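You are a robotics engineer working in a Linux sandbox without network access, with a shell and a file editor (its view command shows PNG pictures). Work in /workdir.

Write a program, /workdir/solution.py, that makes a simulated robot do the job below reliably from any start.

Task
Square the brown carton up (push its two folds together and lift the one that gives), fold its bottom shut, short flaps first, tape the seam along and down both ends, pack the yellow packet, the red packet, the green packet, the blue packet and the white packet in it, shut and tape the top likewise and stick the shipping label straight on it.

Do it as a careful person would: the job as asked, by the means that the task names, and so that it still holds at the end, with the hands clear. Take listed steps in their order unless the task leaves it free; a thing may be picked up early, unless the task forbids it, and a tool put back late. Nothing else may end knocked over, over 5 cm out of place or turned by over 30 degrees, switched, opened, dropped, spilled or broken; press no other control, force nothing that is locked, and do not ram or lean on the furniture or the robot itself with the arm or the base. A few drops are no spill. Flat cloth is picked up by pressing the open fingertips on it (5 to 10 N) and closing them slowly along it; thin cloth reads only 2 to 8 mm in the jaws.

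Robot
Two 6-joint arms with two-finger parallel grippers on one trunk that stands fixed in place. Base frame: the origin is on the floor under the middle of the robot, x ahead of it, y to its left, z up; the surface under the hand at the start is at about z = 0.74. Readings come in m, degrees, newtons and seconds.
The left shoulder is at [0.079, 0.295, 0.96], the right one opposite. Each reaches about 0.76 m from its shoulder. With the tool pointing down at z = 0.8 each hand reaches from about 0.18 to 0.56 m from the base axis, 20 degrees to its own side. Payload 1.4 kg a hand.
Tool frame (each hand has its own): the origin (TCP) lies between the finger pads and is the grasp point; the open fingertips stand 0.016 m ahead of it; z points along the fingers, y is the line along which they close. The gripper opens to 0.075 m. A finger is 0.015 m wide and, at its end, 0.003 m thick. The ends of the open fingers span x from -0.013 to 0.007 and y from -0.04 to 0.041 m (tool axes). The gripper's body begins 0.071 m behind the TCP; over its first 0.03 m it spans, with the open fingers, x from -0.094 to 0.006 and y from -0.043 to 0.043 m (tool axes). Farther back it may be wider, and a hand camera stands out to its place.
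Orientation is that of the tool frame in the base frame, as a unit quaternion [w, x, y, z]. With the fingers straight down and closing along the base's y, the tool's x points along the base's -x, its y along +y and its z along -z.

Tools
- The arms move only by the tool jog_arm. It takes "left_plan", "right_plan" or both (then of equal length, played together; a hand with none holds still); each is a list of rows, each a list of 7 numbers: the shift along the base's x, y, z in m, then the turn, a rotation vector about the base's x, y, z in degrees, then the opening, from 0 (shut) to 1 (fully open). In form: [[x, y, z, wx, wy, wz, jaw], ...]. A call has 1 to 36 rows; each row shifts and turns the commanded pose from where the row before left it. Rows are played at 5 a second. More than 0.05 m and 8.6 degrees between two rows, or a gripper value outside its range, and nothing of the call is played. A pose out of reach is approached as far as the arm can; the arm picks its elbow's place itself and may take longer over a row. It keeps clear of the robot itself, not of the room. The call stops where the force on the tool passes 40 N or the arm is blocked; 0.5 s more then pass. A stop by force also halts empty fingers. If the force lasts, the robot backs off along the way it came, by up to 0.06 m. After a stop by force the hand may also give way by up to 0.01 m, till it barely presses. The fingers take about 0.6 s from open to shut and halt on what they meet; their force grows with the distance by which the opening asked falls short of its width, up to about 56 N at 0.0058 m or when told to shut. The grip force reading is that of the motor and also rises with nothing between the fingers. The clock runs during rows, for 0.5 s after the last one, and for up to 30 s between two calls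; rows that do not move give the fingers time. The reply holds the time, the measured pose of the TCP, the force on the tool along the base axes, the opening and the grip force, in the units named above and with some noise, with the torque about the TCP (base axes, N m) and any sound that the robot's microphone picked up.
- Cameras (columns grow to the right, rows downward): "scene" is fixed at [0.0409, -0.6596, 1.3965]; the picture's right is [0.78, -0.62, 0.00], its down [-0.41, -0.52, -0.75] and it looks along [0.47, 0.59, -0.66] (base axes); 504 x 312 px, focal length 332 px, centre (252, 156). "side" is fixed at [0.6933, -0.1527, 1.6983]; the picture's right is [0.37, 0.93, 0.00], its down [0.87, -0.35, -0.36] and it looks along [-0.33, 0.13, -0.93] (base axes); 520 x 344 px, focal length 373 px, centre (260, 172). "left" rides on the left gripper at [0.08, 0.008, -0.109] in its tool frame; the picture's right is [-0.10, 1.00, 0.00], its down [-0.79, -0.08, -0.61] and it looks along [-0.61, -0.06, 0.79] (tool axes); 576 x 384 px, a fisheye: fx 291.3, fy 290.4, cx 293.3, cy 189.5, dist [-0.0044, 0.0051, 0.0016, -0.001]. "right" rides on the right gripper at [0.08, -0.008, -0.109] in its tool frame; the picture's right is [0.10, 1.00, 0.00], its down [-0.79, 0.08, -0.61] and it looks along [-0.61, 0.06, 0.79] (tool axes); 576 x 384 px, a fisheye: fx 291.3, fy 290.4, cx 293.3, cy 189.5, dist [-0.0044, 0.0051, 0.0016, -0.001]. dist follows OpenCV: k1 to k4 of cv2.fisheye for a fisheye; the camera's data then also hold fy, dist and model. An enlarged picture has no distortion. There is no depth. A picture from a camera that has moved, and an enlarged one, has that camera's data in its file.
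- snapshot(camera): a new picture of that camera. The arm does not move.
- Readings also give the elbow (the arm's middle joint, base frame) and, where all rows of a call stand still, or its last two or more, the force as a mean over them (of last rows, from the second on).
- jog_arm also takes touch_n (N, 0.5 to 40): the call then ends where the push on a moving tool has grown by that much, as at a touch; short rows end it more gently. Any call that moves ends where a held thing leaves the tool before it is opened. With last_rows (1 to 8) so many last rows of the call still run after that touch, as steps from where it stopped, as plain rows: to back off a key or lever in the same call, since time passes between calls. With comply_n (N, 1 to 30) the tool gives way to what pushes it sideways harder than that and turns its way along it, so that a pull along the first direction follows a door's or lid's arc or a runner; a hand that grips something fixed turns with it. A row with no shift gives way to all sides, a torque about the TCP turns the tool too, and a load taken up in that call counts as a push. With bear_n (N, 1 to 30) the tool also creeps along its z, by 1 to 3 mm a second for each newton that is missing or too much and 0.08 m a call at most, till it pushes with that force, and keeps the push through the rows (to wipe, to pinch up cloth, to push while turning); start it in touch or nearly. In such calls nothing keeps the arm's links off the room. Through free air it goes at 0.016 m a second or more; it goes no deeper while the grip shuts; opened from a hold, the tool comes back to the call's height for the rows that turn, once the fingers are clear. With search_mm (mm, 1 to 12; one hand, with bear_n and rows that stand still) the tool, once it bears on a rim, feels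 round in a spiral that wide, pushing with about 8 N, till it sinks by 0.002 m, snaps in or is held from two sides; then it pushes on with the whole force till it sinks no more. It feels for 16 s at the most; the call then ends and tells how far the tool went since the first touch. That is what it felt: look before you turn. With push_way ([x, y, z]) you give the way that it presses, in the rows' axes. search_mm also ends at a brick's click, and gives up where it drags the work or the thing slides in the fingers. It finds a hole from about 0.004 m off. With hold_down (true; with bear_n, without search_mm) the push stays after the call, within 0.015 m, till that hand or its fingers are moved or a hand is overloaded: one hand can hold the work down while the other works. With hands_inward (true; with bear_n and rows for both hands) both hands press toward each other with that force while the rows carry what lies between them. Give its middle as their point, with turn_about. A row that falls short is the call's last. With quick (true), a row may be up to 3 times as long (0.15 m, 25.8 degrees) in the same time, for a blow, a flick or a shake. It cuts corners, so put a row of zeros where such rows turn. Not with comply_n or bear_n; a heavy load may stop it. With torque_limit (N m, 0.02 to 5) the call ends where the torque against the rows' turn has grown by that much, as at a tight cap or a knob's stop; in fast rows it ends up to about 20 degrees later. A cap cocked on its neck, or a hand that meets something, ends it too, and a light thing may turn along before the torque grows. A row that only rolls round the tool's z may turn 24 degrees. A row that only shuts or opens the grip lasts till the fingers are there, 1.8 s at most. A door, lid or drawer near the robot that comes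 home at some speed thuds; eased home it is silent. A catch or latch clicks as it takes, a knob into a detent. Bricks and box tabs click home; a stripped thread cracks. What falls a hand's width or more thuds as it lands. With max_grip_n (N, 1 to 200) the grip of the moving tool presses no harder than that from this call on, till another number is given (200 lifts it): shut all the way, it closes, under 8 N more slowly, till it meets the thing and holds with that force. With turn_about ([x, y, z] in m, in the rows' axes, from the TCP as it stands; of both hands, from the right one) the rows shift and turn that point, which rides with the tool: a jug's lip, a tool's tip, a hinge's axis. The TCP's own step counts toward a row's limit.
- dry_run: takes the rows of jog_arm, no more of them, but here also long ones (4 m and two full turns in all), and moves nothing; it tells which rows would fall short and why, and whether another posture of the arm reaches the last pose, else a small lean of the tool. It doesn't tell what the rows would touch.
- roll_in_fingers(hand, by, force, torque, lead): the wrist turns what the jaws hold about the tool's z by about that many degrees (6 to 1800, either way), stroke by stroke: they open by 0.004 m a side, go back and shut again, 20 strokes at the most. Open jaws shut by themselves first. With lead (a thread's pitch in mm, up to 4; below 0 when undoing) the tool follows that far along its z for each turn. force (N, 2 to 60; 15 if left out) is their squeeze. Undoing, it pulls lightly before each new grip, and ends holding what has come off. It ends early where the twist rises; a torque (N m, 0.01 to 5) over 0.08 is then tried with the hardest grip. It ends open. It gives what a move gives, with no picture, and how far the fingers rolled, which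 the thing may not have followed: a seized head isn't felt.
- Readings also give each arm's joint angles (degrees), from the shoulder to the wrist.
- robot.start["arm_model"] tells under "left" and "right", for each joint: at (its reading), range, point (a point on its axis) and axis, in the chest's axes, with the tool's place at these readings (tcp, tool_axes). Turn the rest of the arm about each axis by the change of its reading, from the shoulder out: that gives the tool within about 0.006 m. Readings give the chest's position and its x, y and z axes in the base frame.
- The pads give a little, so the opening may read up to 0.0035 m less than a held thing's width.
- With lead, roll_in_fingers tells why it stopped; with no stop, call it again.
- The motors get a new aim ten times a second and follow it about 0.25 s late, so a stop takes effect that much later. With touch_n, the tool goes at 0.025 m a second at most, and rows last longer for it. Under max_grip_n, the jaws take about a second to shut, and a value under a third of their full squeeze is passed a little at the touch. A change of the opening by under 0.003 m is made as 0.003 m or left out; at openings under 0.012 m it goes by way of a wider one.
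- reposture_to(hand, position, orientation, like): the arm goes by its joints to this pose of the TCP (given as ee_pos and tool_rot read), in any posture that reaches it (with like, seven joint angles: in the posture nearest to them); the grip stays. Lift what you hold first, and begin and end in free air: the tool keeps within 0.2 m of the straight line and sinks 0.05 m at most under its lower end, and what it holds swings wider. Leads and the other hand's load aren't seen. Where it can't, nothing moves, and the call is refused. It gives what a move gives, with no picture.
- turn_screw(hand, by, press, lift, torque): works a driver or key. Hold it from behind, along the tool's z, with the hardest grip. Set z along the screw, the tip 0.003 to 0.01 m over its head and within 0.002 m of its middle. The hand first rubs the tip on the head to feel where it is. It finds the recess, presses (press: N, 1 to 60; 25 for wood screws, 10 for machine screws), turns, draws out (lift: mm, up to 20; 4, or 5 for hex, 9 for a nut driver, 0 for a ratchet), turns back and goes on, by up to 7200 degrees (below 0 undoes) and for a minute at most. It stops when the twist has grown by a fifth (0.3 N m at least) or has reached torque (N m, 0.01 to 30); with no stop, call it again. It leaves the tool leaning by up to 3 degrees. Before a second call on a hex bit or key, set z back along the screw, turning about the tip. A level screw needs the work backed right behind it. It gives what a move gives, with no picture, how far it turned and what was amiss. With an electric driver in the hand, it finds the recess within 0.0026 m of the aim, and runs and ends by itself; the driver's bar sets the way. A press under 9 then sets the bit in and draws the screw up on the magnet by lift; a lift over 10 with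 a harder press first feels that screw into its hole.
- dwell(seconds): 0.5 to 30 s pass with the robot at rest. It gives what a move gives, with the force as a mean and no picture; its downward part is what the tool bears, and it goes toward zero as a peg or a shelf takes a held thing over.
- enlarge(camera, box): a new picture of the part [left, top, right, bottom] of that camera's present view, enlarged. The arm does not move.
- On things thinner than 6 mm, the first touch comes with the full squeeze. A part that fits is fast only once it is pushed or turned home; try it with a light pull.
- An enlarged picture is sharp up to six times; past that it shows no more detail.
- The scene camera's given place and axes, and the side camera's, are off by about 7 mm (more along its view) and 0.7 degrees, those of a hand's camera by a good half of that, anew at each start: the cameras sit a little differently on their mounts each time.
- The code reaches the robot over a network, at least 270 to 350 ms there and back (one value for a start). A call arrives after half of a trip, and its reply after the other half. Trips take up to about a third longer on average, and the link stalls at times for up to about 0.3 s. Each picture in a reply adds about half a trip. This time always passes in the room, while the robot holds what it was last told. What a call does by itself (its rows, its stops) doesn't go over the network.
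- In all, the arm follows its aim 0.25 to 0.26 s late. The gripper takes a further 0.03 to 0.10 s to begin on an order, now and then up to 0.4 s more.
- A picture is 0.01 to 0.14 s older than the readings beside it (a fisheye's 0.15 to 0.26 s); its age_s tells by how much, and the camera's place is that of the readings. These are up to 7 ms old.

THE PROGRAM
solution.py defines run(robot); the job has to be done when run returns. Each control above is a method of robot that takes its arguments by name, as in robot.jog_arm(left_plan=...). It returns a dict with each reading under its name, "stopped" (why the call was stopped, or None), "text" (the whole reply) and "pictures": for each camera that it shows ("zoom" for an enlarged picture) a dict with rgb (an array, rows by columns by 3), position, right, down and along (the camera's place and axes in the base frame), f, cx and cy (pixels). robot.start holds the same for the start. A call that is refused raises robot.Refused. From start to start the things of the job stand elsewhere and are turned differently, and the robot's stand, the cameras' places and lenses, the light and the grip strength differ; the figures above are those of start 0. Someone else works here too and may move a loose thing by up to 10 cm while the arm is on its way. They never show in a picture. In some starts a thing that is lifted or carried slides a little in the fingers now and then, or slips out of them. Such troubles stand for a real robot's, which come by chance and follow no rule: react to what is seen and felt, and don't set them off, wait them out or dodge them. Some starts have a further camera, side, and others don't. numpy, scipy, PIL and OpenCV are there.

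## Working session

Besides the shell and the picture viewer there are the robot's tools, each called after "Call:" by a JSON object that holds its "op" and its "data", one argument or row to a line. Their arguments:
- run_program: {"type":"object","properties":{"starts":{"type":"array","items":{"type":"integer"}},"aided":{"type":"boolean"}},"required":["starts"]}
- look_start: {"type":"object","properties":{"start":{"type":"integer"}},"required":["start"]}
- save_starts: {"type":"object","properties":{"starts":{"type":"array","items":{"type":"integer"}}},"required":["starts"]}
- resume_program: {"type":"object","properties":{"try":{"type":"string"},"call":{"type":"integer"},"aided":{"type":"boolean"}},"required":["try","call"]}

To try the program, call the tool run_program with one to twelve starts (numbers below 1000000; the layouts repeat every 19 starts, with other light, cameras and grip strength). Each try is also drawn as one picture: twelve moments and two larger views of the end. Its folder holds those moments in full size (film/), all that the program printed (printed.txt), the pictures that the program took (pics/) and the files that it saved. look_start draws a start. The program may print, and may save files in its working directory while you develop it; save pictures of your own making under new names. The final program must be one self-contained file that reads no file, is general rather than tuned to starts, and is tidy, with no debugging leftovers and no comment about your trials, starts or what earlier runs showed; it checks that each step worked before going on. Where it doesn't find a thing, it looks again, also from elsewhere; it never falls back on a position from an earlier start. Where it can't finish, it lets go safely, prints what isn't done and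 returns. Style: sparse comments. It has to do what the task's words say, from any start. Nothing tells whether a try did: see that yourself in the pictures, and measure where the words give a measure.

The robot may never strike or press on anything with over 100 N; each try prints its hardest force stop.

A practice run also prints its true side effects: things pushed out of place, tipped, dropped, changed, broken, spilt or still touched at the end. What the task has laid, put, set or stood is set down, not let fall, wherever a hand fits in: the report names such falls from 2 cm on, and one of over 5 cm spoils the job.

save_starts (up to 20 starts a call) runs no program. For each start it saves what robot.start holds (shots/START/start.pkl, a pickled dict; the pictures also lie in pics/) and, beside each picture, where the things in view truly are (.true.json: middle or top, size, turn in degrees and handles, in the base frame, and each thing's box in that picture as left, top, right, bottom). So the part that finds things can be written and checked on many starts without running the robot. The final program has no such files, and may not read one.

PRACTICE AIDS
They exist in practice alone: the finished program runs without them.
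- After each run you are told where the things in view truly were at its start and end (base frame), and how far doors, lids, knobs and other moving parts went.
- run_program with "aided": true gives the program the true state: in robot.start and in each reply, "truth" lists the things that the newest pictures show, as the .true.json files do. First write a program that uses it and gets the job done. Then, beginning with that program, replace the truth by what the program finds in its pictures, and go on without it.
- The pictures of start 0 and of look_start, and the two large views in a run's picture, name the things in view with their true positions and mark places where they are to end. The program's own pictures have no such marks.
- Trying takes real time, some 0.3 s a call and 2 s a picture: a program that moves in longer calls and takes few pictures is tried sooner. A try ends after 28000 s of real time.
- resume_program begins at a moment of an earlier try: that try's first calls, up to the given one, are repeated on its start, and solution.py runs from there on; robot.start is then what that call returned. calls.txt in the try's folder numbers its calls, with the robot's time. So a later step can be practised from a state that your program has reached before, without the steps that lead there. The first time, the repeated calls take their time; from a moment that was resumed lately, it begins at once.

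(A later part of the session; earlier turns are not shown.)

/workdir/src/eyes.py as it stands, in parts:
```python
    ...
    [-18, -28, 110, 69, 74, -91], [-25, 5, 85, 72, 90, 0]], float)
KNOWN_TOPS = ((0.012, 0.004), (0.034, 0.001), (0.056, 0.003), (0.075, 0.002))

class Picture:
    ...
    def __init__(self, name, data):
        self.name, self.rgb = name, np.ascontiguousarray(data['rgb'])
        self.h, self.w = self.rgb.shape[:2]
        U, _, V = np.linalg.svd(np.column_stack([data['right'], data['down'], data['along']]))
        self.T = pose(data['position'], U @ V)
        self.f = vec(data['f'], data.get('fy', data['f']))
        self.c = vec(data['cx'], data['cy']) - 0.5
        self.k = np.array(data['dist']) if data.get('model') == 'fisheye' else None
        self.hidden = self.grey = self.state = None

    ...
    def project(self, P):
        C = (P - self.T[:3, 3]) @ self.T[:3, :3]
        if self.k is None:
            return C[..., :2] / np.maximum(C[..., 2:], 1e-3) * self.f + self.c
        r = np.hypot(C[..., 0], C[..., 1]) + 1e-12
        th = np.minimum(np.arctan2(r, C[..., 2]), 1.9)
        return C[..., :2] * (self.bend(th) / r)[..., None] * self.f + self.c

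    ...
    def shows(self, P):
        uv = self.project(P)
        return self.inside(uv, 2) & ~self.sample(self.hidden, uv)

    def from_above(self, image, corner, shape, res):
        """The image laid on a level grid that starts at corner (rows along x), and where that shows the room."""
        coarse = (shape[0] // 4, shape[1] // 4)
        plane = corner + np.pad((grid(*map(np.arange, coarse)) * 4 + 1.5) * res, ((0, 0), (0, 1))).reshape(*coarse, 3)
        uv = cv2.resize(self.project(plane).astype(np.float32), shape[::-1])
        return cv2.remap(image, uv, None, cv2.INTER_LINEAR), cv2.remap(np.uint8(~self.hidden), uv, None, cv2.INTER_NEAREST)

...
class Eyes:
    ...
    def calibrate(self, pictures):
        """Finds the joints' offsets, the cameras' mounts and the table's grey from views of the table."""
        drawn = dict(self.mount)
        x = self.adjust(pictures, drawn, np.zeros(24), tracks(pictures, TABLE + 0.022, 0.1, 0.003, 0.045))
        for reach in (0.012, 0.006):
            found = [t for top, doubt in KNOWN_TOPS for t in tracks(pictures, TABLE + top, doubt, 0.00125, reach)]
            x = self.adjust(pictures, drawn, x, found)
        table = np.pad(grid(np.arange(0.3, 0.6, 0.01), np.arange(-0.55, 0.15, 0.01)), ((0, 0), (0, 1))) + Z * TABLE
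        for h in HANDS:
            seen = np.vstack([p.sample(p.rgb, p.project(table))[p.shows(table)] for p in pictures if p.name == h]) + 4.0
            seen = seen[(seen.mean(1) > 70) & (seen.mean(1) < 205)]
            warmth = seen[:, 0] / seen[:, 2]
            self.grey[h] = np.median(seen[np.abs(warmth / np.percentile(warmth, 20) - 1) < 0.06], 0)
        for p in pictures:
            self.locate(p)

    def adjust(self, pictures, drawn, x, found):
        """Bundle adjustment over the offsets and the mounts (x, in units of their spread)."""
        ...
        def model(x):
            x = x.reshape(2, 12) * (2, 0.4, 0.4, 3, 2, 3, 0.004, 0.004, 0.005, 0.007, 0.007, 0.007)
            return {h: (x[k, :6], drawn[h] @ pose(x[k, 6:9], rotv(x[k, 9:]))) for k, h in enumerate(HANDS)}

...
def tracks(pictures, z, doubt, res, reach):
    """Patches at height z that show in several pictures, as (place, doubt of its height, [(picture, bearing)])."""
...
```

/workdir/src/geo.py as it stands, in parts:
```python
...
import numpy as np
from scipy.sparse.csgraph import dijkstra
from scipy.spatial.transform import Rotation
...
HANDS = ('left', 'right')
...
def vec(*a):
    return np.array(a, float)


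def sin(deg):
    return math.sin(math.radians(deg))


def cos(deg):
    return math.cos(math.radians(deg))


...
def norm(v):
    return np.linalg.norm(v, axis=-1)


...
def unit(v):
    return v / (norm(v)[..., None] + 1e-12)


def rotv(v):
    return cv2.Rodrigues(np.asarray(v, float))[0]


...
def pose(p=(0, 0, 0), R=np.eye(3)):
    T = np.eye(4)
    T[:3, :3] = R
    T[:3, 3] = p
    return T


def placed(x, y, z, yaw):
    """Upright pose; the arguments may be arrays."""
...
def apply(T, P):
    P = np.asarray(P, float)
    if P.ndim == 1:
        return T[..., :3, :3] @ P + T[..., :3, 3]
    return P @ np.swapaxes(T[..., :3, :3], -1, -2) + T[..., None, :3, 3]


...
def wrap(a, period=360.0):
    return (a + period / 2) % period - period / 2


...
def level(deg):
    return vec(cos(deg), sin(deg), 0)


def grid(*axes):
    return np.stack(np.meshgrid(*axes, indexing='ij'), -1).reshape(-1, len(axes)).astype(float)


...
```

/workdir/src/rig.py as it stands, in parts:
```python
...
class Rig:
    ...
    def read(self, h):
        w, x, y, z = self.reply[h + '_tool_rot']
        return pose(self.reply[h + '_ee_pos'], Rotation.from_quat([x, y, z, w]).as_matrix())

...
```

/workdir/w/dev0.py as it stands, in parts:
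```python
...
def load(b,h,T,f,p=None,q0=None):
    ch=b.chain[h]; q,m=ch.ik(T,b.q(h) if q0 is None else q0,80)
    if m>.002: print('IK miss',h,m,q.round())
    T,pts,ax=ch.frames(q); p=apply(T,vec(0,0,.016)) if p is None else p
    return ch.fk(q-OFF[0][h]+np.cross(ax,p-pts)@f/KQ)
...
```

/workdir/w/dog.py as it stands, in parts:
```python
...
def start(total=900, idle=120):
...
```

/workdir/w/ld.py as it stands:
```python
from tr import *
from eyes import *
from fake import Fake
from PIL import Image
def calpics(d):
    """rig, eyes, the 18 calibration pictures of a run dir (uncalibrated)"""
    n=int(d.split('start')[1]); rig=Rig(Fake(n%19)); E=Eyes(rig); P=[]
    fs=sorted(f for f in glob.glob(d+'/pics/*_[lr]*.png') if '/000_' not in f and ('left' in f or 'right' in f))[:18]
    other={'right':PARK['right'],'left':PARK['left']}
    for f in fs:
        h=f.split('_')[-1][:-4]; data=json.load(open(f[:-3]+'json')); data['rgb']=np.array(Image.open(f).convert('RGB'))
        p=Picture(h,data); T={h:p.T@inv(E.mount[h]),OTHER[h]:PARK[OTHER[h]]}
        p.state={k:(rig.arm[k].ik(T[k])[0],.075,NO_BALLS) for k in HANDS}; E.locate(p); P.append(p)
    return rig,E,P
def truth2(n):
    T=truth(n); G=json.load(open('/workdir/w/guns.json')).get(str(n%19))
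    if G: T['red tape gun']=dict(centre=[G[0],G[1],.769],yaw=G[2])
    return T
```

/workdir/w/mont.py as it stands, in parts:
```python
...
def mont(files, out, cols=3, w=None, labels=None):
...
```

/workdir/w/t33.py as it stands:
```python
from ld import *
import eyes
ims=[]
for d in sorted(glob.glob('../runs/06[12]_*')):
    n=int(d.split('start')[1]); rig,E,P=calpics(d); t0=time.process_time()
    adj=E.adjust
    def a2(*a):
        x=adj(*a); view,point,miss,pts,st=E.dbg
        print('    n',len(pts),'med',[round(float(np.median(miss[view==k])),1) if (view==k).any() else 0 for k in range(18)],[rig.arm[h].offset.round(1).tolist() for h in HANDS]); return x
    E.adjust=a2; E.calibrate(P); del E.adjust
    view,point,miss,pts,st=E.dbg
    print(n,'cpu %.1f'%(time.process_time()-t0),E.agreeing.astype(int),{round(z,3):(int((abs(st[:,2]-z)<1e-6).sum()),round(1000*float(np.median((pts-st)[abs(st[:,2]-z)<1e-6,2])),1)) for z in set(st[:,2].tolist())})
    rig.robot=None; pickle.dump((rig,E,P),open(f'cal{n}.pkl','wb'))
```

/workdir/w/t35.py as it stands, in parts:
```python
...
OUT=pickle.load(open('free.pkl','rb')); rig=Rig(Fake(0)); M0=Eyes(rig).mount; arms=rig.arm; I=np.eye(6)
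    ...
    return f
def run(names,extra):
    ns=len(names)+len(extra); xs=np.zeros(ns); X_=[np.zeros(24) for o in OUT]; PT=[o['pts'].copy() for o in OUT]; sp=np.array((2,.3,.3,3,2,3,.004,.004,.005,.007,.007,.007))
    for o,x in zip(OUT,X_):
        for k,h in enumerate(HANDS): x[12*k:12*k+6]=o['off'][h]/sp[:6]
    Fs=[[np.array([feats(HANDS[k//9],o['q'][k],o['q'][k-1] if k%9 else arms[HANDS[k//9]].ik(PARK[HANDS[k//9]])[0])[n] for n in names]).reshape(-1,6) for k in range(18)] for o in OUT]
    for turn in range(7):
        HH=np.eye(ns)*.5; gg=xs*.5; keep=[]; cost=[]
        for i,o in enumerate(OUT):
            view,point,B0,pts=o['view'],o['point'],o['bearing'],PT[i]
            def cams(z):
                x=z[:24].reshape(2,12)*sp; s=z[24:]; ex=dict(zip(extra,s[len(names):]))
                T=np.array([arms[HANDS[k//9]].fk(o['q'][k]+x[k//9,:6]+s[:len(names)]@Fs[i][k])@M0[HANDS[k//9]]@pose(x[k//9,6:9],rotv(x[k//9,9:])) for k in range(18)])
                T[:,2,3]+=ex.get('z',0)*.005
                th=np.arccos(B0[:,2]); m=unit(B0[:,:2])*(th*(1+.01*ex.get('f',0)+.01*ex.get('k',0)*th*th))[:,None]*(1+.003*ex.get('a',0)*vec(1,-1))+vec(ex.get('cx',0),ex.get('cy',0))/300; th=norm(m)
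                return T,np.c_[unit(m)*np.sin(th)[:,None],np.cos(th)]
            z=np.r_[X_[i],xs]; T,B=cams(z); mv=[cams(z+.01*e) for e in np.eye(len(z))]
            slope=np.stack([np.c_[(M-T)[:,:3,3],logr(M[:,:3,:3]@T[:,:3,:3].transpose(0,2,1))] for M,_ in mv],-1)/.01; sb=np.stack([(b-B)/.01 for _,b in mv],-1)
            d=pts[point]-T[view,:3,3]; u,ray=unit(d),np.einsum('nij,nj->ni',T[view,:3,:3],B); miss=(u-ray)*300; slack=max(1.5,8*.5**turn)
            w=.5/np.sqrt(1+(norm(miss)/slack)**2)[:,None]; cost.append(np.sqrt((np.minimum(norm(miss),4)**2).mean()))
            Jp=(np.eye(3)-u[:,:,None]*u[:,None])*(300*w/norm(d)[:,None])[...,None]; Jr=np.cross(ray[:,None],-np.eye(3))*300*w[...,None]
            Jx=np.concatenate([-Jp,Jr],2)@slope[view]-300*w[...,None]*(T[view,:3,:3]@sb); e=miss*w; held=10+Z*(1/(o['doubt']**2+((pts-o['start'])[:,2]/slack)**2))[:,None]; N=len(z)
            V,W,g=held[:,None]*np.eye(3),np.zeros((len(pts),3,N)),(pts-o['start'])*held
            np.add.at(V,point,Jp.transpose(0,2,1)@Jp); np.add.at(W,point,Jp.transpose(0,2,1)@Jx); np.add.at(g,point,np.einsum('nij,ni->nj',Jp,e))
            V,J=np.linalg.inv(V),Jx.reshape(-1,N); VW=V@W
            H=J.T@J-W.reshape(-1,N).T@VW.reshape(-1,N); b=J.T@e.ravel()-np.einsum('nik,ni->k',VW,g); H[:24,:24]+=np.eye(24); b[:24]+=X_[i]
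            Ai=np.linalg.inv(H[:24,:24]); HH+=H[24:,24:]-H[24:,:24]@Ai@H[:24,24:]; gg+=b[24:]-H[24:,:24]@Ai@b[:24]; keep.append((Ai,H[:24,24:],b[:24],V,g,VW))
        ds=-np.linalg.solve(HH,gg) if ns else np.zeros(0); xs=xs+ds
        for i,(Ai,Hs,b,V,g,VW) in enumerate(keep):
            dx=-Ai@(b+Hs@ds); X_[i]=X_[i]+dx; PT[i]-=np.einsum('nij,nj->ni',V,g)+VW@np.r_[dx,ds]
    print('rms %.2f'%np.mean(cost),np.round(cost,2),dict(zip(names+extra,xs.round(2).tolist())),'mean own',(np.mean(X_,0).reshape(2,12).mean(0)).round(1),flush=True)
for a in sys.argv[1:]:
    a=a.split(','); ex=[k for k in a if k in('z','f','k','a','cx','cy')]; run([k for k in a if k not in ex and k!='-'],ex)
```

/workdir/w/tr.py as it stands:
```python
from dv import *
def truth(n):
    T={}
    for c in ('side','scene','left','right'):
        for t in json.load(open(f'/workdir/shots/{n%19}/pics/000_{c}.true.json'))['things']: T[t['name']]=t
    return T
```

```bash
cd /workdir/src; python3 - <<'E'
s=open('eyes.py').read()
s=s.replace("""        for reach in (0.012, 0.006):
            found = [t for top, doubt in KNOWN_TOPS for t in tracks(pictures, TABLE + top, doubt, 0.00125, reach)]
            x = self.adjust(pictures, drawn, x, found)
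""","""        self.adjust(pictures, drawn, x, [t for top, doubt in KNOWN_TOPS for t in tracks(pictures, TABLE + top, doubt, 0.00125, 0.01)])
""")
s=s.replace("((0.012, 0.004), (0.034, 0.001), (0.056, 0.003), (0.075, 0.002))","((0.012, 0.004), (0.034, 0.001), (0.075, 0.002))").replace("(2, 0.4, 0.4, 3","(2, 0.6, 0.6, 3")
open('eyes.py','w').write(s)
E
cd ../w; python3 t33.py | grep cpu | cut -c1-100; cat > t36.py <<'E'
from ld import *
import warnings; warnings.simplefilter('ignore')
def flat(P,T,w,h,res,k=.02):
    G=grid(np.arange(h/2,-h/2,-res),np.arange(-w/2,w/2,res))[:,::-1]; n=len(np.arange(-w/2,w/2,res)); W=apply(T,np.c_[G,0*G[:,0]]); S=[]
    for p in P:
        if norm(p.T[:3,3]-T[:3,3])>.55: continue
        uv=p.project(W).astype(np.float32); v=cv2.remap(p.rgb,uv.reshape(-1,n,2),None,1).astype(float); v[~p.shows(W).reshape(-1,n)]=np.nan; S.append(v)
    im=np.nan_to_num(np.nanmedian(S,0)).astype(np.uint8) if S else np.zeros((9,9,3),np.uint8)
    k=int(round(k/res)); cy,cx=im.shape[0]//2,n//2
    im[cy%k::k,cx%k::k]=(255,0,255); im[cy-1:cy+2,cx-1:cx+2]=(0,255,255); return im
if __name__=='__main__':
  ims=[]
  for n in (20,23):
    rig,E,P=pickle.load(open(f'cal{n}.pkl','rb')); T=truth2(n); g=T['red tape gun']; t=T['shipping label']
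    ims.append(flat(P,placed(*g['centre'][:2],.796,g['yaw']),.36,.24,.0008))
    ims.append(flat(P,placed(*g['centre'][:2],.78,g['yaw']),.36,.24,.0008))
    ims.append(flat(P,placed(*t['centre'][:2],.815,t['yaw']),.225,.2,.0005))
    ims.append(flat(P,placed(.5,-.15,.74,-90),1.35,1.,.003,.1))
  mont(ims,'a.png',4)
E
python3 t36.py; grep -h -A12 '"red tape gun"' ../shots/4/pics/000_*.true.json | tr -d ' \n' | cut -c1-600; python3 -c "
from tr import *
for n in(4,7):
  T=truth(n)
  for k in T:
    if 'gun' in k or 'label' in k: print(T[k])"
```

```text
107 cpu 7.4 [63 28 47 26 69 71 43 53 55 18 49 46 19 73 46 81 27 18] {0.752: (89, -0.7), 0.774: (76, 
5 cpu 9.5 [ 57  61  82  62  92  68  81  39  35  29  84  76  58 101  79  80  46  44] {0.752: (150, -0
20 cpu 8.0 [72 17 53 57 61 45 53 69 52 41 44 48 30 74 38 70 36 43] {0.752: (123, 0.5), 0.774: (91, -
22 cpu 8.0 [ 27  58  79  37 105  67  86   4   3  18  78  66  56 107  87  87  14   3] {0.752: (95, -0
23 cpu 8.9 [ 65  54  88  62 140  62  47  60  50  32  52  72  44  82  33  42  23  36] {0.752: (136, -
26 cpu 7.0 [51 51 55 15 83 67 88 36 24 20 63 53 42 92 83 63 15  7] {0.752: (87, -0.8), 0.774: (97, -
34 cpu 9.5 [ 47  58  45  41  98  57  99  31  29  66  58  70  63 113  48  79  49  37] {0.752: (147, -
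37 cpu 7.6 [ 13  47  79  12  93  63  78  11   3  47  67  72  64 122  62  58  41  32] {0.752: (99, -0
{"time_s":0.0,"things":[{"name":"browncarton","centre":[0.446,-0.067,0.742],"size":[0.24,0.101,0.004],"yaw":-57.0,"tilt":0,"foot_top_z":[0.74,0.743],"box":[114,90,181,157]},{"name":"yellowpacket","centre":[0.403,0.17,0.757],"size":[0.095,0.05,0.034],"yaw":-82.0,"tilt":0,"foot_top_z":[0.74,0.774],"box":[206,100,301,168]},{"name":"browncartoninside","top":[0.409,-0.091,0.828],"size":[0.228,0.158],"yaw":-57.0},{"name":"redpacket","centre":[0.551,0.263,0.757],"size":[0.095,0.05,0.034],"yaw":-97.0,"tilt":0,"foot_top_z":[0.74,0.774],"box":[301,201,373,243]},{"name":"greenpacket","centre":[0.506,0.14
{'name': 'shipping label', 'centre': [0.661, 0.161, 0.815], 'size': [0.076, 0.114, 0.0], 'yaw': -68.0, 'tilt': 0, 'foot_top_z': [0.814, 0.816], 'box': [510, 276, 547, 310]}
{'name': 'red tape gun', 'centre': [0.518, -0.46, 0.769], 'size': [0.307, 0.125, 0.058], 'yaw': 7.0, 'tilt': 0, 'foot_top_z': [0.74, 0.798], 'handles': [[0.427, -0.489, 0.769]], 'box': [220, 139, 302, 289]}
{'name': 'shipping label', 'centre': [0.53, 0.044, 0.815], 'size': [0.076, 0.114, 0.0], 'yaw': -59.0, 'tilt': 0, 'foot_top_z': [0.814, 0.816], 'box': [366, 196, 417, 217]}
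{'name': 'label feeder', 'centre': [0.552, 0.058, 0.777], 'size': [0.12, 0.118, 0.075], 'yaw': -59.0, 'tilt': 0, 'foot_top_z': [0.74, 0.815], 'box': [349, 177, 432, 248]}
```

View /workdir/w/a.png

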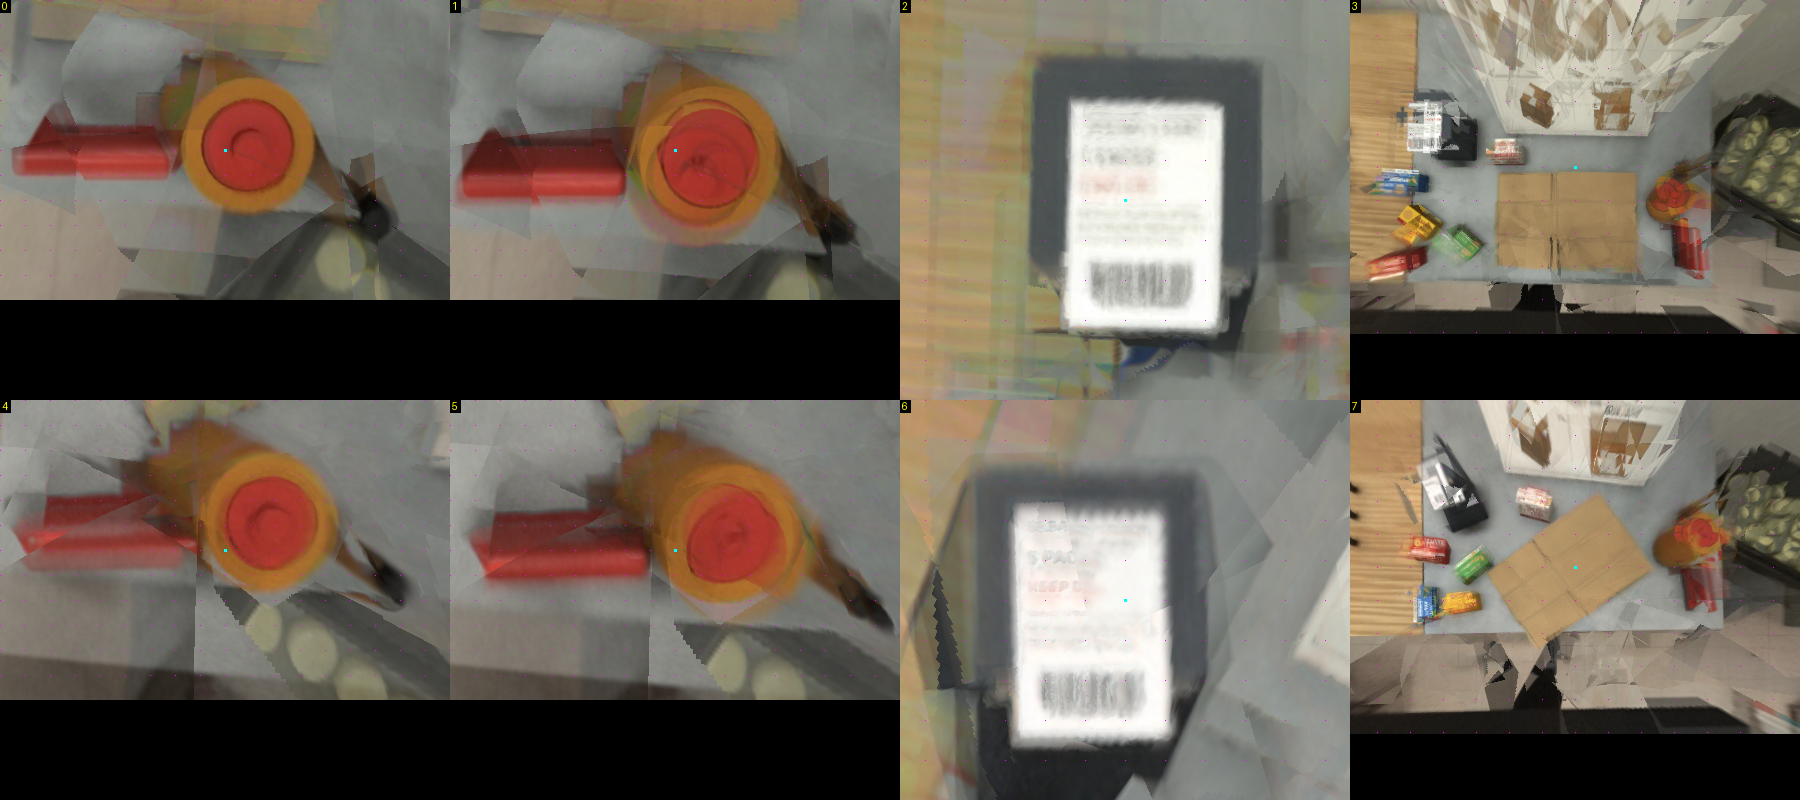

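```bash
cd /workdir/w; python3 - <<'E'
s=open('t35.py').read()
s=s.replace("X_=[np.zeros(24) for o in OUT]","X_=[np.zeros(NO) for o in OUT]").replace("s=z[24:]","s=z[NO:]")
s=s.replace("                T[:,2,3]+=","                T=pose(vec(0,0,.96+z[26]*.005*TR[2]),rotv(vec(z[24]*TR[0],z[25]*TR[1],0)*.015))@pose((0,0,-.96))@T\n                T[:,2,3]+=")
s=s.replace("H[:24,:24]+=np.eye(24); b[:24]+=X_[i]","H[:NO,:NO]+=np.eye(NO); b[:NO]+=X_[i]")
s=s.replace("Ai=np.linalg.inv(H[:24,:24]); HH+=H[24:,24:]-H[24:,:24]@Ai@H[:24,24:]; gg+=b[24:]-H[24:,:24]@Ai@b[:24]; keep.append((Ai,H[:24,24:],b[:24],V,g,VW))","Ai=np.linalg.inv(H[:NO,:NO]); HH+=H[NO:,NO:]-H[NO:,:NO]@Ai@H[:NO,NO:]; gg+=b[NO:]-H[NO:,:NO]@Ai@b[:NO]; keep.append((Ai,H[:NO,NO:],b[:NO],V,g,VW))")
s=s.replace("(np.mean(X_,0).reshape(2,12).mean(0)).round(1),flush=True)","(np.mean(X_,0)[:24].reshape(2,12).mean(0)).round(1),flush=True); print((np.array(X_)[:,24:]*(.86,.86,5)).T.round(2))")
s=s.replace("def run(","NO=27; TR=(1,1,1)\ndef run(")
open('t37.py','w').write(s)
E
time python3 t37.py - b4 k2,k3,k4,k5,b4,b5  k2,k3,k4,k5,b4,b5,e2,o2,o3,m1,m5,m6,f; python3 - <<'E'
import pickle
for n in range(0,19,3):
    s=pickle.load(open(f'../shots/{n}/start.pkl','rb')); print(s['chest position'],s['chest axes'],s['arm_model']['left']['point'][:2])
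E
```

```text
rms 1.49 [1.52 1.52 1.45 1.4  1.34 1.54 1.67 1.5 ] {} mean own [-0.1  3.5 -1.  -0.  -0.1 -0.1  0.3  0.  -0.9 -0.2  0.5  0.3]
[[ 0.15  0.6   0.11  0.05 -0.26  0.11  0.16  0.03]
 [-0.15 -0.33 -0.27 -0.53 -0.45 -0.41 -0.28 -0.37]
 [ 1.48 -0.21  1.84 -1.53  0.01 -1.53  0.31 -0.78]]
rms 1.34 [1.34 1.3  1.31 1.28 1.17 1.35 1.6  1.37] {'b4': 0.6} mean own [-0.1  3.9 -0.4 -0.2 -0.1 -0.1  0.3  0.  -0.5  0.   0.5  0.3]
[[ 0.07  0.48  0.07  0.   -0.24 -0.04  0.03  0.06]
 [-0.34 -0.37 -0.38 -0.5  -0.33 -0.47 -0.34 -0.42]
 [ 2.94  2.11  3.02  1.16  3.26  0.42  2.06  1.45]]
rms 1.21 [1.26 1.24 1.21 1.03 1.13 1.2  1.4  1.22] {'k2': 0.87, 'k3': 0.37, 'k4': 0.64, 'k5': 1.79, 'b4': 0.38, 'b5': -0.36} mean own [-0.1  0.3  0.7 -0.2 -0.1 -0.1  0.4  0.2 -0.1  0.6  0.4  0.2]
[[ 0.08  0.48  0.09  0.06 -0.27 -0.05  0.01  0.15]
 [-0.49 -0.4  -0.57 -0.9  -0.53 -0.76 -0.69 -0.64]
 [ 2.96  2.68  2.44 -0.14  2.58 -0.16  0.49  1.23]]
rms 1.14 [1.22 1.14 1.17 0.9  1.07 1.15 1.34 1.16] {'k2': -0.55, 'k3': -0.16, 'k4': 1.16, 'k5': 0.34, 'b4': 0.17, 'b5': 0.51, 'e2': 1.68, 'o2': 1.17, 'o3': 0.89, 'm1': -0.41, 'm5': -0.4, 'm6': -0.21, 'f': -0.52} mean own [ 0.   0.   0.  -0.2 -0.1 -0.   0.3 -0.  -0.4  0.5  0.4  0.2]
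[[ 0.14  0.49  0.14  0.15 -0.23  0.01  0.03  0.18]
 [-0.29 -0.21 -0.35 -0.78 -0.3  -0.59 -0.52 -0.53]
 [ 2.54  1.95  2.68 -1.17  2.57 -0.71 -0.02  0.3 ]]
[0.0001, 0.0001, 0.96] [[1.0, -0.0004, 0.0], [0.0004, 1.0, 0.0], [0.0, 0.0, 1.0]] [[0.06, 0.3, -0.0409], [0.0793, 0.2949, 0.0]]
[-0.0001, 0.0001, 0.96] [[1.0, -0.0004, 0.0], [0.0004, 1.0, 0.0], [0.0, 0.0, 1.0]] [[0.06, 0.3, -0.0409], [0.0769, 0.2893, 0.0]]
[0.0001, 0.0, 0.96] [[1.0, -0.0004, 0.0], [0.0004, 1.0, 0.0], [0.0, 0.0, 1.0]] [[0.06, 0.3, -0.0409], [0.0775, 0.3097, 0.0]]
[-0.0, -0.0001, 0.96] [[1.0, -0.0004, 0.0], [0.0004, 1.0, 0.0], [0.0, 0.0, 1.0]] [[0.06, 0.3, -0.0409], [0.0795, 0.2955, 0.0]]
[-0.0, 0.0001, 0.9598] [[1.0, -0.0004, 0.0], [0.0004, 1.0, 0.0], [0.0, 0.0, 1.0]] [[0.06, 0.3, -0.0409], [0.0797, 0.2964, 0.0]]
[-0.0, -0.0001, 0.96] [[1.0, -0.0004, 0.0], [0.0004, 1.0, 0.0], [0.0, 0.0, 1.0]] [[0.06, 0.3, -0.0409], [0.0784, 0.3079, 0.0]]
[0.0, -0.0001, 0.96] [[1.0, -0.0004, 0.0], [0.0004, 1.0, 0.0], [0.0, 0.0, 1.0]] [[0.06, 0.3, -0.0409], [0.0776, 0.3096, 0.0]]
real	0m19.799s
user	0m29.224s
sys	0m0.097s
```

```bash
cd /workdir/src; cat > shapes.py <<'E'
from eyes import *

# ---------------------------------------------------------------- shapes

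COLOURS = ('yellow', 'red', 'green', 'blue', 'white')
PACKET = vec(0.095, 0.05, 0.034)
HALF_LONG, HALF_SHORT, HALF_HIGH, FLAP = 0.1238, 0.088, 0.0505, 0.085
FLAT = vec(0.414, 0.272, 0.011)
LABEL, FEEDER = vec(0.076, 0.114), vec(0.12, 0.118, 0.075)
ROLL, ROLLER = vec(0.035, 0.009, 0), vec(0.139, -0.05, 0)
GUN_BOXES = (((0.035, 0.009, 0), (0.106, 0.106, 0.058)), ((-0.087, -0.017, -0.003), (0.134, 0.024, 0.052)),
             ((0.118, -0.036, 0), (0.07, 0.055, 0.058)))


def rectangle(x0, x1, y0, y1, z):
    return np.array([(x0, y0, z), (x1, y0, z), (x1, y1, z), (x0, y1, z)])


def circle(middle, radius, n=16):
    return np.array([middle + radius * level(360 * k / n) for k in range(n)])


def traced(corners, n):
    """A polygon with n points to each edge, so that it bends with the fisheye."""
    s = (np.arange(n) / n)[:, None]
    return (corners[:, None] * (1 - s) + np.roll(corners, -1, 0)[:, None] * s).reshape(-1, 3)


def prism(top, height, n=3):
    low = top - Z * height
    sides = [np.array([top[k - 1], top[k], low[k], low[k - 1]]) for k in range(len(top))]
    return [traced(p, n) for p in [top] + sides]


def block(size, middle=np.zeros(3), n=3):
    x, y, z = np.asarray(size) / 2
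    return prism(rectangle(-x, x, -y, y, z) + middle, 2 * z, n)


def packet_shape(colour, size=None):
    """Layers of (what shows there, polygons); without a size the packet lies print up."""
    body = block(PACKET if size is None else size)
    layers = [(colour + ' top', body[:1])] + ([] if colour == 'white' else [(colour + ' side', body)])
    if size is None:
        stripe = traced(rectangle(-0.0475, 0.0475, -0.025, -0.014, 0.017), 3)
        layers += [('red' if colour in ('yellow', 'white') else 'white', [stripe]),
                   ('disc', [circle(vec(-0.03, 0.006, 0.017), 0.013)])]
    return layers


def carton_shape(upper=(0, 0), lower=(0, 0), shear=0):
    """The carton about the middle of its walls, z along the tube; flap angles are (short, long)."""
    side = vec(sin(shear), cos(shear), 0) * HALF_SHORT
    corners = [-HALF_LONG * X - side, HALF_LONG * X - side, HALF_LONG * X + side, -HALF_LONG * X + side]
    plates = []
    for k in range(4):
        a, b = corners[k], corners[(k + 1) % 4]
        along = unit(b - a)
        plates.append(np.array([a, b, b, a]) + np.outer((1, 1, -1, -1), Z * HALF_HIGH))
        for up, angles in ((1, upper), (-1, lower)):
            bent = angles[1 - k % 2]
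            foot = np.array([a + along * 0.005, b - along * 0.005]) + Z * up * (HALF_HIGH + 0.001)
            plates.append(np.vstack([foot, foot[::-1] + FLAP * (Z * up * cos(bent) + np.cross(Z, along) * sin(bent))]))
    return [('card', [traced(p, 6) for p in plates])]


FLAT_SHAPE = [('card', block(FLAT, n=10))]
GUN_SHAPE = [('red', [circle(ROLL + Z * 0.027, 0.037)] + block((0.13, 0.02, 0.034), vec(-0.089, -0.017, 0))),
             ('roll', prism(circle(ROLL + Z * 0.024, 0.053), 0.048, 1))]
LABEL_SHAPE = [('paper', [traced(rectangle(-0.038, 0.038, -0.057, 0.057, 0), 4)]),
               ('feeder', block((0.116, 0.1, 0.075), vec(0, 0.033, -0.0375)))]
E
cat > sight.py <<'E'
from shapes import *

# ---------------------------------------------------------------- finding things

TINTS = {'card': (57, 15, 0.28, 1.5), 'red': (3, 24, 0.5, 3), 'yellow': (80, 10, 0.55, 3), 'green': (135, 35, 0.32, 3),
         'blue': (-138, 35, 0.3, 3), 'disc': (61, 9, 0.42, 0.88), 'tape': (64, 12, 0.68, 3)}


def ramp(value, middle, width):
    return np.clip((value - middle) / width + 0.5, 0, 1)


class Colours:
    """How well each pixel of a picture goes with each kind of surface, from 0 to 1."""

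    def __init__(self, picture):
        rgb = (picture.rgb + np.float32(4)) / np.float32(picture.grey)
        a, b = np.log(rgb[..., 0] / rgb[..., 1]), np.log(rgb[..., 1] / rgb[..., 2])
        self.hue, self.strength, self.light = np.degrees(np.arctan2(b, a)), np.hypot(a, b), rgb.mean(-1)
        plain = np.float32((self.strength < 0.09) & (self.light > 0.45) & (self.light < 1.25) & ~picture.hidden)
        wide = [cv2.blur(cv2.blur(m, (41, 41)), (41, 41)) for m in (plain * self.light, plain)]
        self.above_table = self.light * (wide[1] + 0.02) / (wide[0] + 0.02)

    def share(self, kind):
        if kind in TINTS:
            hue, span, least, most = TINTS[kind]
            return (ramp(-np.abs(wrap(self.hue - hue)), -span, 6) * ramp(self.strength, least, 0.12)
                    * ramp(-self.strength, -most, 0.1) * ramp(self.light, 0.16, 0.06))
        if kind == 'white':
            return ramp(self.above_table, 1.2, 0.12) * ramp(-self.strength, -0.4, 0.15)
        if kind == 'paper':
            return cv2.morphologyEx(ramp(self.light, 0.95, 0.3) * ramp(-self.strength, -0.3, 0.1), cv2.MORPH_CLOSE, np.ones((5, 5)))
        if kind == 'feeder':
            return np.maximum(ramp(-self.light, -0.55, 0.15) * ramp(-self.strength, -0.45, 0.1), self.share('white'))
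        if kind == 'roll':
            return np.minimum(self.share('tape') + self.share('red'), 1)
        colour, face = kind.split()
        parts = [colour, 'disc', 'red' if colour in ('yellow', 'white') else 'white']
        own = np.minimum(sum(map(self.share, parts)), 1)
        return cv2.morphologyEx(own, cv2.MORPH_CLOSE, np.ones((3, 3) if face == 'top' else (7, 7)))


def evidence(picture, kind):
    if picture.colours is None:
        picture.colours = Colours(picture)
    return np.float32(2 * picture.colours.share(kind) - 1) * ~picture.hidden


def paint(mask, picture, polygons, corner=0):
    uv = np.clip(picture.project(np.vstack(polygons)) - corner, -3000, 3000)
    for part in np.split(np.rint(uv * 16).astype(np.int32), np.cumsum([len(p) for p in polygons[:-1]], dtype=int)):
        cv2.fillPoly(mask, [part], 1, shift=4)
    return mask


def moved(shape, T):
    return [(kind, [apply(T, p) for p in polygons]) for kind, polygons in shape]


class Window:
    """The part of a picture round a shape; polygons that are given as unknown speak neither for nor against it."""

    def __init__(self, picture, shape, reach, unknown):
        points = np.vstack([p for _, polygons in shape for p in polygons])
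        uv, border = picture.project(points), 12 + 300 * reach / norm(points - picture.T[:3, 3]).min()
        self.picture = picture
        self.lo = np.clip(uv.min(0) - border, 0, (picture.w - 1, picture.h - 1)).astype(int)
        hi = np.clip(uv.max(0) + border, self.lo + 1, (picture.w, picture.h)).astype(int)
        part = np.s_[self.lo[1]:hi[1], self.lo[0]:hi[0]]
        self.known = np.float32(~picture.hidden[part])
        if unknown:
            self.known *= 1 - paint(np.zeros_like(self.known), picture, unknown, self.lo)
        self.maps = [evidence(picture, kind)[part] * self.known for kind, _ in shape]

    def masks(self, shape):
        return [paint(np.zeros_like(self.known), self.picture, polygons, self.lo) for _, polygons in shape]

    def score(self, shape):
        return sum(np.vdot(mask, m) for mask, m in zip(self.masks(shape), self.maps))

    def tally(self, shape):
        """For each layer: evidence and pixels along the inside of its outline, and along the outside."""
        out = []
        for mask, m in zip(self.masks(shape), self.maps):
            outside = cv2.dilate(mask, np.ones((13, 13))) - cv2.dilate(mask, np.ones((3, 3)))
            inside = cv2.erode(mask, np.ones((3, 3))) - cv2.erode(mask, np.ones((13, 13)))
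            out.append([np.vdot(zone, values) for zone in (inside, outside) for values in (m, self.known)])
        return np.array(out)


def fit(pictures, shape_at, start, steps, unknown=()):
    """The numbers near start for which shape_at(numbers) fits the pictures best, and how well (-1 to 1)."""
    start, steps = np.array(start, float), np.array(steps, float)
    windows = [Window(p, shape_at(start), 3 * steps[0], unknown) for p in pictures]
    x = np.zeros(len(start))

    def cost(x):
        shape = shape_at(start + x * steps)
        return 3 * x @ x - sum(w.score(shape) for w in windows)

    for size in (1, -0.3):
        simplex = x + size * np.vstack([0 * x, np.eye(len(x))])
        x = minimize(cost, x, method='Nelder-Mead',
                     options=dict(initial_simplex=simplex, xatol=0.03, fatol=1e9, maxfev=50 * len(x))).x
    tally = sum(w.tally(shape_at(start + x * steps)) for w in windows)
    inside, outside = tally[:, 0] / (tally[:, 1] + 30), tally[:, 2] / (tally[:, 3] + 30)
    return start + x * steps, float(np.mean(inside - outside) / 2)


SEARCH_CORNER, SEARCH_SHAPE, SEARCH_RES = vec(0.06, -0.78, 0), (200, 320), 0.004


def fused(pictures, kind, z):
    """The evidence of all pictures, laid on the level at height z."""
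    total, count = np.zeros(SEARCH_SHAPE, np.float32), np.full(SEARCH_SHAPE, 0.3, np.float32)
    for p in pictures:
        flat, seen = p.from_above(evidence(p, kind), SEARCH_CORNER + Z * z, SEARCH_SHAPE, SEARCH_RES)
        cells = SEARCH_CORNER[:2] + np.moveaxis(np.indices(SEARCH_SHAPE), 0, -1) * SEARCH_RES
        weight = seen * np.clip(2 - 0.8 * norm(cells - p.T[:2, 3]) / max(p.T[2, 3] - z, 0.01), 0, 1)
        total += flat * weight
        count += weight
    return total / count


def search(pictures, shape, z, yaws=range(0, 360, 10), count=3):
    """The likeliest (x, y, yaw) of a shape whose origin is at height z, anywhere on the table."""
    half = int(max(norm(np.vstack(polygons)[:, :2]).max() for _, polygons in shape) / SEARCH_RES) + 5
    maps, scores = [fused(pictures, kind, z + polygons[0][:, 2].mean()) for kind, polygons in shape], []
    for yaw in yaws:
        scores.append(0)
        for (_, polygons), m in zip(moved(shape, placed(0, 0, 0, yaw)), maps):
            mask = np.zeros((2 * half + 1,) * 2, np.float32)
            for p in polygons:
                cv2.fillPoly(mask, [np.rint((p[:, 1::-1] / SEARCH_RES + half) * 16).astype(np.int32)], 1, shift=4)
            ring = cv2.dilate(mask, np.ones((7, 7))) - mask
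            scores[-1] += cv2.filter2D(m, -1, mask / mask.sum() - 0.5 * ring / ring.sum(), borderType=cv2.BORDER_CONSTANT)
    scores, found = np.array(scores), []
    for _ in range(count):
        k, r, c = np.unravel_index(scores.argmax(), scores.shape)
        found.append(vec(*SEARCH_CORNER[:2] + vec(r, c) * SEARCH_RES, yaws[k]))
        scores[:, max(r - 10, 0):r + 10, max(c - 10, 0):c + 10] = -9
    return found


def best_views(pictures, shape, count):
    points = np.vstack([polygons[0] for _, polygons in shape])
    worth = [np.mean(p.shows(points) * (p.T[2, 3] - points[:, 2]) / norm(points - p.T[:3, 3]) ** 2) for p in pictures]
    return [pictures[k] for k in np.argsort(worth)[::-1][:count] if worth[k] > 0.2 * max(worth)]
E
sed -i 's/^from scipy.sparse.csgraph/from scipy.optimize import minimize\nfrom scipy.sparse.csgraph/' geo.py; sed -i 's/self.hidden = self.grey = self.state = None/self.hidden = self.grey = self.state = self.colours = None/' eyes.py
cd ../w; cat > t38.py <<'E'
from ld import *
from sight import *
def items():
    for c in COLOURS: yield c+' packet',packet_shape(c),.757,range(0,360,10)
    yield 'shipping label',LABEL_SHAPE,.815,range(0,360,10)
    yield 'red tape gun',GUN_SHAPE,.769,range(0,360,10)
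    yield 'brown carton',FLAT_SHAPE,.7465,range(-175,0,5)
if __name__=='__main__':
  for n in map(int,sys.argv[1:]):
    rig,E,P=pickle.load(open(f'cal{n}.pkl','rb')); T=truth2(n); print(n)
    for p in P: p.colours=None
    wood=[traced(rectangle(.1,1,.13,1,.74),10)]
    for name,shape,z,yaws in items():
        t=T.get(name); t0=time.process_time()
        if t is None: continue
        c=np.array(t['centre'][:2])+(level(t['yaw'])[:2]*.085 if 'carton' in name else 0)
        s=search(P,shape,z,yaws,1)[0]; out='  %-8s search %s %4.0f |'%(name[:8],((s[:2]-c)*1000).round(),wrap(s[2]-t['yaw'])); f=lambda x:moved(shape,placed(x[0],x[1],z,x[2]))
        for h in HANDS:
            V=best_views([p for p in P if p.name==h],f(s),4)
            if not V: continue
            x,q=fit(V,f,s,(.005,.005,4),wood if 'carton' in name else ()); out+=' %s %12s %5.1f q%.2f |'%(h[0],((x[:2]-c)*1000).round(),wrap(x[2]-t['yaw']),q)
        print(out,c.round(2),'%.1fs'%(time.process_time()-t0))
E
python3 t38.py 20 23 5 37
```

```text
20
  yellow p search [-5. -6.]   -4 | l    [-2. -6.]  -0.7 q0.65 | r    [-6. -0.]  -5.6 q0.28 | [0.34 0.3 ] 1.4s
  red pack search [-4. -5.]   -1 | l    [-1. -4.]  -1.2 q0.78 | r    [-9.  9.]  -2.1 q0.60 | [0.24 0.34] 1.0s
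  green pa search [-3. -2.]    0 | l    [-3. -5.]  -0.9 q0.84 | r    [-7. -1.]   1.5 q0.77 | [0.29 0.17] 1.1s
  blue pac search [ -5. -10.]    3 | l    [-4. -6.]  -1.4 q0.65 | r    [-0. -3.]  -3.5 q0.61 | [0.45 0.35] 1.1s
  white pa search [-12. -11.]   -2 | l  [ -9. -11.]  -0.2 q0.67 | r  [ -8. -10.]  -1.4 q0.80 | [0.54 0.06] 0.8s
  shipping search [ -6. -11.] -180 | l  [ 35. -11.] 173.8 q0.31 | r  [ 40. -13.] 177.9 q0.38 | [0.55 0.22] 0.5s
  red tape search [-16.  -3.]   -4 | l  [-18.  -8.]   3.3 q0.75 | r  [-15.  -9.]   0.5 q0.82 | [ 0.37 -0.42] 0.5s
  brown ca search [-15.  -5.]    0 | l  [-12. -12.]  -0.6 q0.87 | r  [-14.  -5.]  -0.9 q0.79 | [ 0.36 -0.12] 0.3s
23
  yellow p search [-15.   6.]    2 | l  [-14.   7.]   2.5 q0.76 | r  [-13.   7.]   0.5 q0.62 | [0.4  0.17] 1.4s
  red pack search [-19.   9.]   -3 | l  [-16.  11.]   0.6 q0.73 | r  [-16.   9.]   0.2 q0.68 | [0.55 0.26] 1.0s
  green pa search [-14.   8.]    3 | l  [-14.   9.]   2.2 q0.80 | r  [-14.   9.]   0.8 q0.78 | [0.51 0.14] 1.1s
  blue pac search [-18.   7.]    0 | l  [-16.   7.]   1.0 q0.78 | r  [-17.   9.]   2.0 q0.47 | [0.41 0.27] 1.0s
  white pa search [-15.  13.]    6 | l  [-13.  16.]   2.7 q0.77 | r  [-19.  14.]   7.3 q0.56 | [ 0.68 -0.05] 0.7s
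  shipping search [-17.  11.]  178 | l    [23. 29.] 174.6 q0.47 | r    [33. 16.] 165.4 q0.43 | [0.66 0.16] 0.5s
  red tape search [-2. 16.]   -7 | l    [-1. 16.]  -4.5 q0.69 | r    [ 0. 10.]   1.5 q0.77 | [ 0.52 -0.46] 0.6s
  brown ca search [-12.  10.]    2 | l    [-7.  5.]   1.5 q0.73 | r    [-3.  6.]   1.5 q0.70 | [ 0.49 -0.14] 0.3s
5
  yellow p search [-3.  3.]   -1 | l    [-4.  2.]   0.5 q0.72 | r    [-4.  1.]   2.4 q0.72 | [0.32 0.01] 1.4s
  red pack search [-6.  4.]    5 | l    [-6.  3.]   0.8 q0.88 | r    [-5.  4.]  -0.2 q0.69 | [0.35 0.14] 1.1s
  green pa search [-3.  3.]   -3 | l    [-5.  4.]   1.0 q0.88 | r    [-5.  4.]   0.7 q0.82 | [0.47 0.01] 1.1s
  blue pac search [-9.  3.]    5 | l    [-5.  4.]   0.0 q0.86 | r    [-6.  4.]   1.5 q0.82 | [0.45 0.13] 1.1s
  white pa search [-3.  5.]    1 | l    [-3.  7.]   1.6 q0.74 | r    [-2.  7.]  -0.0 q0.83 | [ 0.64 -0.17] 0.7s
  shipping search [-10.   9.]   -1 | l  [-13.   9.]   1.3 q0.76 | r  [-12.  11.]   0.7 q0.75 | [0.71 0.07] 0.5s
  red tape search [1. 8.]   -3 | l    [ 3. -0.]   1.1 q0.74 | r      [5. 3.]   0.8 q0.79 | [ 0.53 -0.59] 0.5s
  brown ca search [-3.  6.]    3 | l    [-4. -3.]   0.9 q0.79 | r    [ 0. -3.]   1.0 q0.79 | [ 0.41 -0.28] 0.3s
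37
  yellow p search [ 3. -4.]    0 | l    [ 5. -6.]  -0.7 q0.76 | r    [ 5. -6.]  -1.5 q0.74 | [ 0.4  -0.02] 1.4s
  red pack search [ 7. -6.]   -5 | l    [ 9. -6.]  -1.5 q0.81 | r    [10. -5.]  -2.7 q0.73 | [0.38 0.15] 1.1s
  green pa search [ 1. -9.]   -4 | l    [ 2. -9.]  -1.2 q0.80 | r  [  3. -10.]  -1.9 q0.81 | [ 0.56 -0.05] 1.0s
  blue pac search [ 116. -268.]   -6 | l [ 122. -269.]  -6.1 q0.42 | r [ 120. -266.] -12.3 q0.45 | [0.58 0.11] 1.1s
  white pa search [-302.  293.]   78 | l [-304.  290.]  74.9 q0.44 | r [-301.  292.]  76.4 q0.42 | [ 0.69 -0.14] 0.8s
  shipping search [  0. -15.]    0 | l  [ -4. -13.]  -2.2 q0.69 | r  [ -1. -14.]  -1.5 q0.67 | [0.7  0.02] 0.5s
  red tape search [-18.  -3.]   -4 | l  [-16.  -6.]  -0.2 q0.60 | r  [-12. -12.]  -1.9 q0.84 | [ 0.52 -0.62] 0.5s
  brown ca search [-5. -5.]    0 | l  [ -3. -14.]  -1.3 q0.81 | r  [ -3. -15.]  -1.7 q0.77 | [ 0.5  -0.32] 0.3s
```

```bash
cd /workdir/w; python3 - <<'E'
s=open('t37.py').read()
s=s.replace("                T=pose(vec(0,0,.96+z[26]*.005*TR[2]),rotv(vec(z[24]*TR[0],z[25]*TR[1],0)*.015))@pose((0,0,-.96))@T\n","""                T[:9,:3,3]+=z[24:27]*SB; T[9:,:3,3]+=z[27:30]*SB
                if 'kap' in ex:
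                    for k in range(18):
                        A=arms[HANDS[k//9]]; T[k,:3,3]-=ex['kap']*(A.fk(o['q'][k]+x[k//9,:6]*(0,0,0,1,1,1))-A.fk(o['q'][k]))[:3,3]
""").replace("NO=27; TR=(1,1,1)","NO=30").replace("print((np.array(X_)[:,24:]*(.86,.86,5)).T.round(2))","[print('   ',o['n'],(x[:6]*sp[:6]).round(1),(x[24:27]*SB*1000).round(),(x[12:18]*sp[:6]).round(1),(x[27:]*SB*1000).round()) for o,x in zip(OUT,X_)]")
s=s.replace("a=a.split(',');","a=a.split(','); SB=float(a.pop(0));").replace("'cx','cy')]; run","'cx','cy','kap')]; run")
open('t39.py','w').write(s)
E
time python3 t39.py .01,k2,k3,k4,k5,b4,b5 0,k2,k3,k4,k5,b4,b5,kap
```

```text
rms 1.20 [1.24 1.23 1.2  1.12 1.16 1.2  1.24 1.2 ] {'k2': 0.8, 'k3': 0.41, 'k4': 0.58, 'k5': 1.61, 'b4': 0.39, 'b5': -0.33} mean own [-0.   0.2  0.7 -0.2 -0.1 -0.1  0.3  0.1 -0.2  0.5  0.4  0.2]
    107 [-0.2  0.3  0.1 -3.3 -0.2 -0. ] [-0. -2.  7.] [-0.4 -0.   0.2 -2.6 -0.6 -4.2] [0. 1. 6.]
    5 [-0.4 -0.1  0.9 -0.3  0.4 -1.3] [ 2. -2.  8.] [ 0.5 -0.3  0.1 -0.9  0.9 -2. ] [-2.  2.  4.]
    20 [ 0.6 -0.2  1.1 -2.   0.2 -2.3] [-3. -2.  9.] [-1.2  0.3  0.   2.2 -1.8 -5.2] [3. 0. 4.]
    22 [-0.4  0.   0.1 -1.3 -0.   0.1] [2. 2. 6.] [ 0.4  0.2 -0.1 -2.6 -0.   0.4] [-1. -1.  7.]
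    23 [-0.3 -0.1  0.6  2.3  1.4  1.9] [ 2. -0.  5.] [ 0.7  0.   0.2 -0.1 -0.   0.2] [-2.  1.  7.]
    26 [-0.8  0.   0.1  2.4  1.5  0.3] [3. 2. 3.] [ 0.8  0.1  0.2 -2.6 -1.8  0.8] [-3. -2.  7.]
    34 [-0.2  0.2  0.2 -1.2 -2.2 -1.2] [-1.  4.  7.] [-0.9  0.4 -0.1  1.2 -2.2  4.2] [ 2. -5.  4.]
    37 [ 0.9 -0.   0.1 -3.   1.   1.5] [-3.  1.  9.] [-0.7  0.2 -0.2  0.4 -0.   3. ] [ 3. -2.  5.]
rms 1.32 [1.37 1.32 1.35 1.26 1.23 1.28 1.43 1.29] {'k2': 0.93, 'k3': -0.68, 'k4': 0.49, 'k5': 0.85, 'b4': 0.27, 'b5': -0.43, 'kap': -0.13} mean own [-0.1 -0.8  1.  -0.  -0.1 -0.1  0.3  0.3 -0.5  0.3  0.5  0.2]
    107 [ 0.1 -0.4  0.2 -2.4 -0.2 -0. ] [0. 0. 0.] [-0.3 -0.3  0.4 -1.9 -0.6 -4.2] [0. 0. 0.]
    5 [-0.5 -0.9  1.1  0.4  0.4 -1.2] [0. 0. 0.] [ 1.1 -0.5  0.4 -0.5  0.9 -2. ] [0. 0. 0.]
    20 [ 1.3 -0.9  1.2 -1.   0.1 -2.2] [0. 0. 0.] [-1.5  0.2  0.3  2.5 -1.7 -5.2] [0. 0. 0.]
    22 [-1.  -0.2  0.  -0.5  0.1 -0. ] [0. 0. 0.] [ 0.5 -0.1 -0.3 -1.7  0.   0.2] [0. 0. 0.]
    23 [-0.5 -0.4  0.8  2.8  1.4  1.9] [0. 0. 0.] [ 1.2 -0.4  0.3  0.7  0.   0.3] [0. 0. 0.]
    26 [-1.6  0.2  0.3  2.7  1.5  0.1] [0. 0. 0.] [ 1.2 -0.3  0.2 -1.8 -1.7  0.7] [0. 0. 0.]
    34 [-0.3  0.1 -0.1 -0.2 -2.  -1.7] [0. 0. 0.] [-1.6  0.4  0.   1.7 -2.   4. ] [0. 0. 0.]
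    37 [ 1.4 -0.4 -0.2 -1.7  1.   1.3] [0. 0. 0.] [-1.5  0.  -0.   0.8  0.   2.9] [0. 0. 0.]
real	0m20.948s
user	0m29.176s
sys	0m0.203s
```

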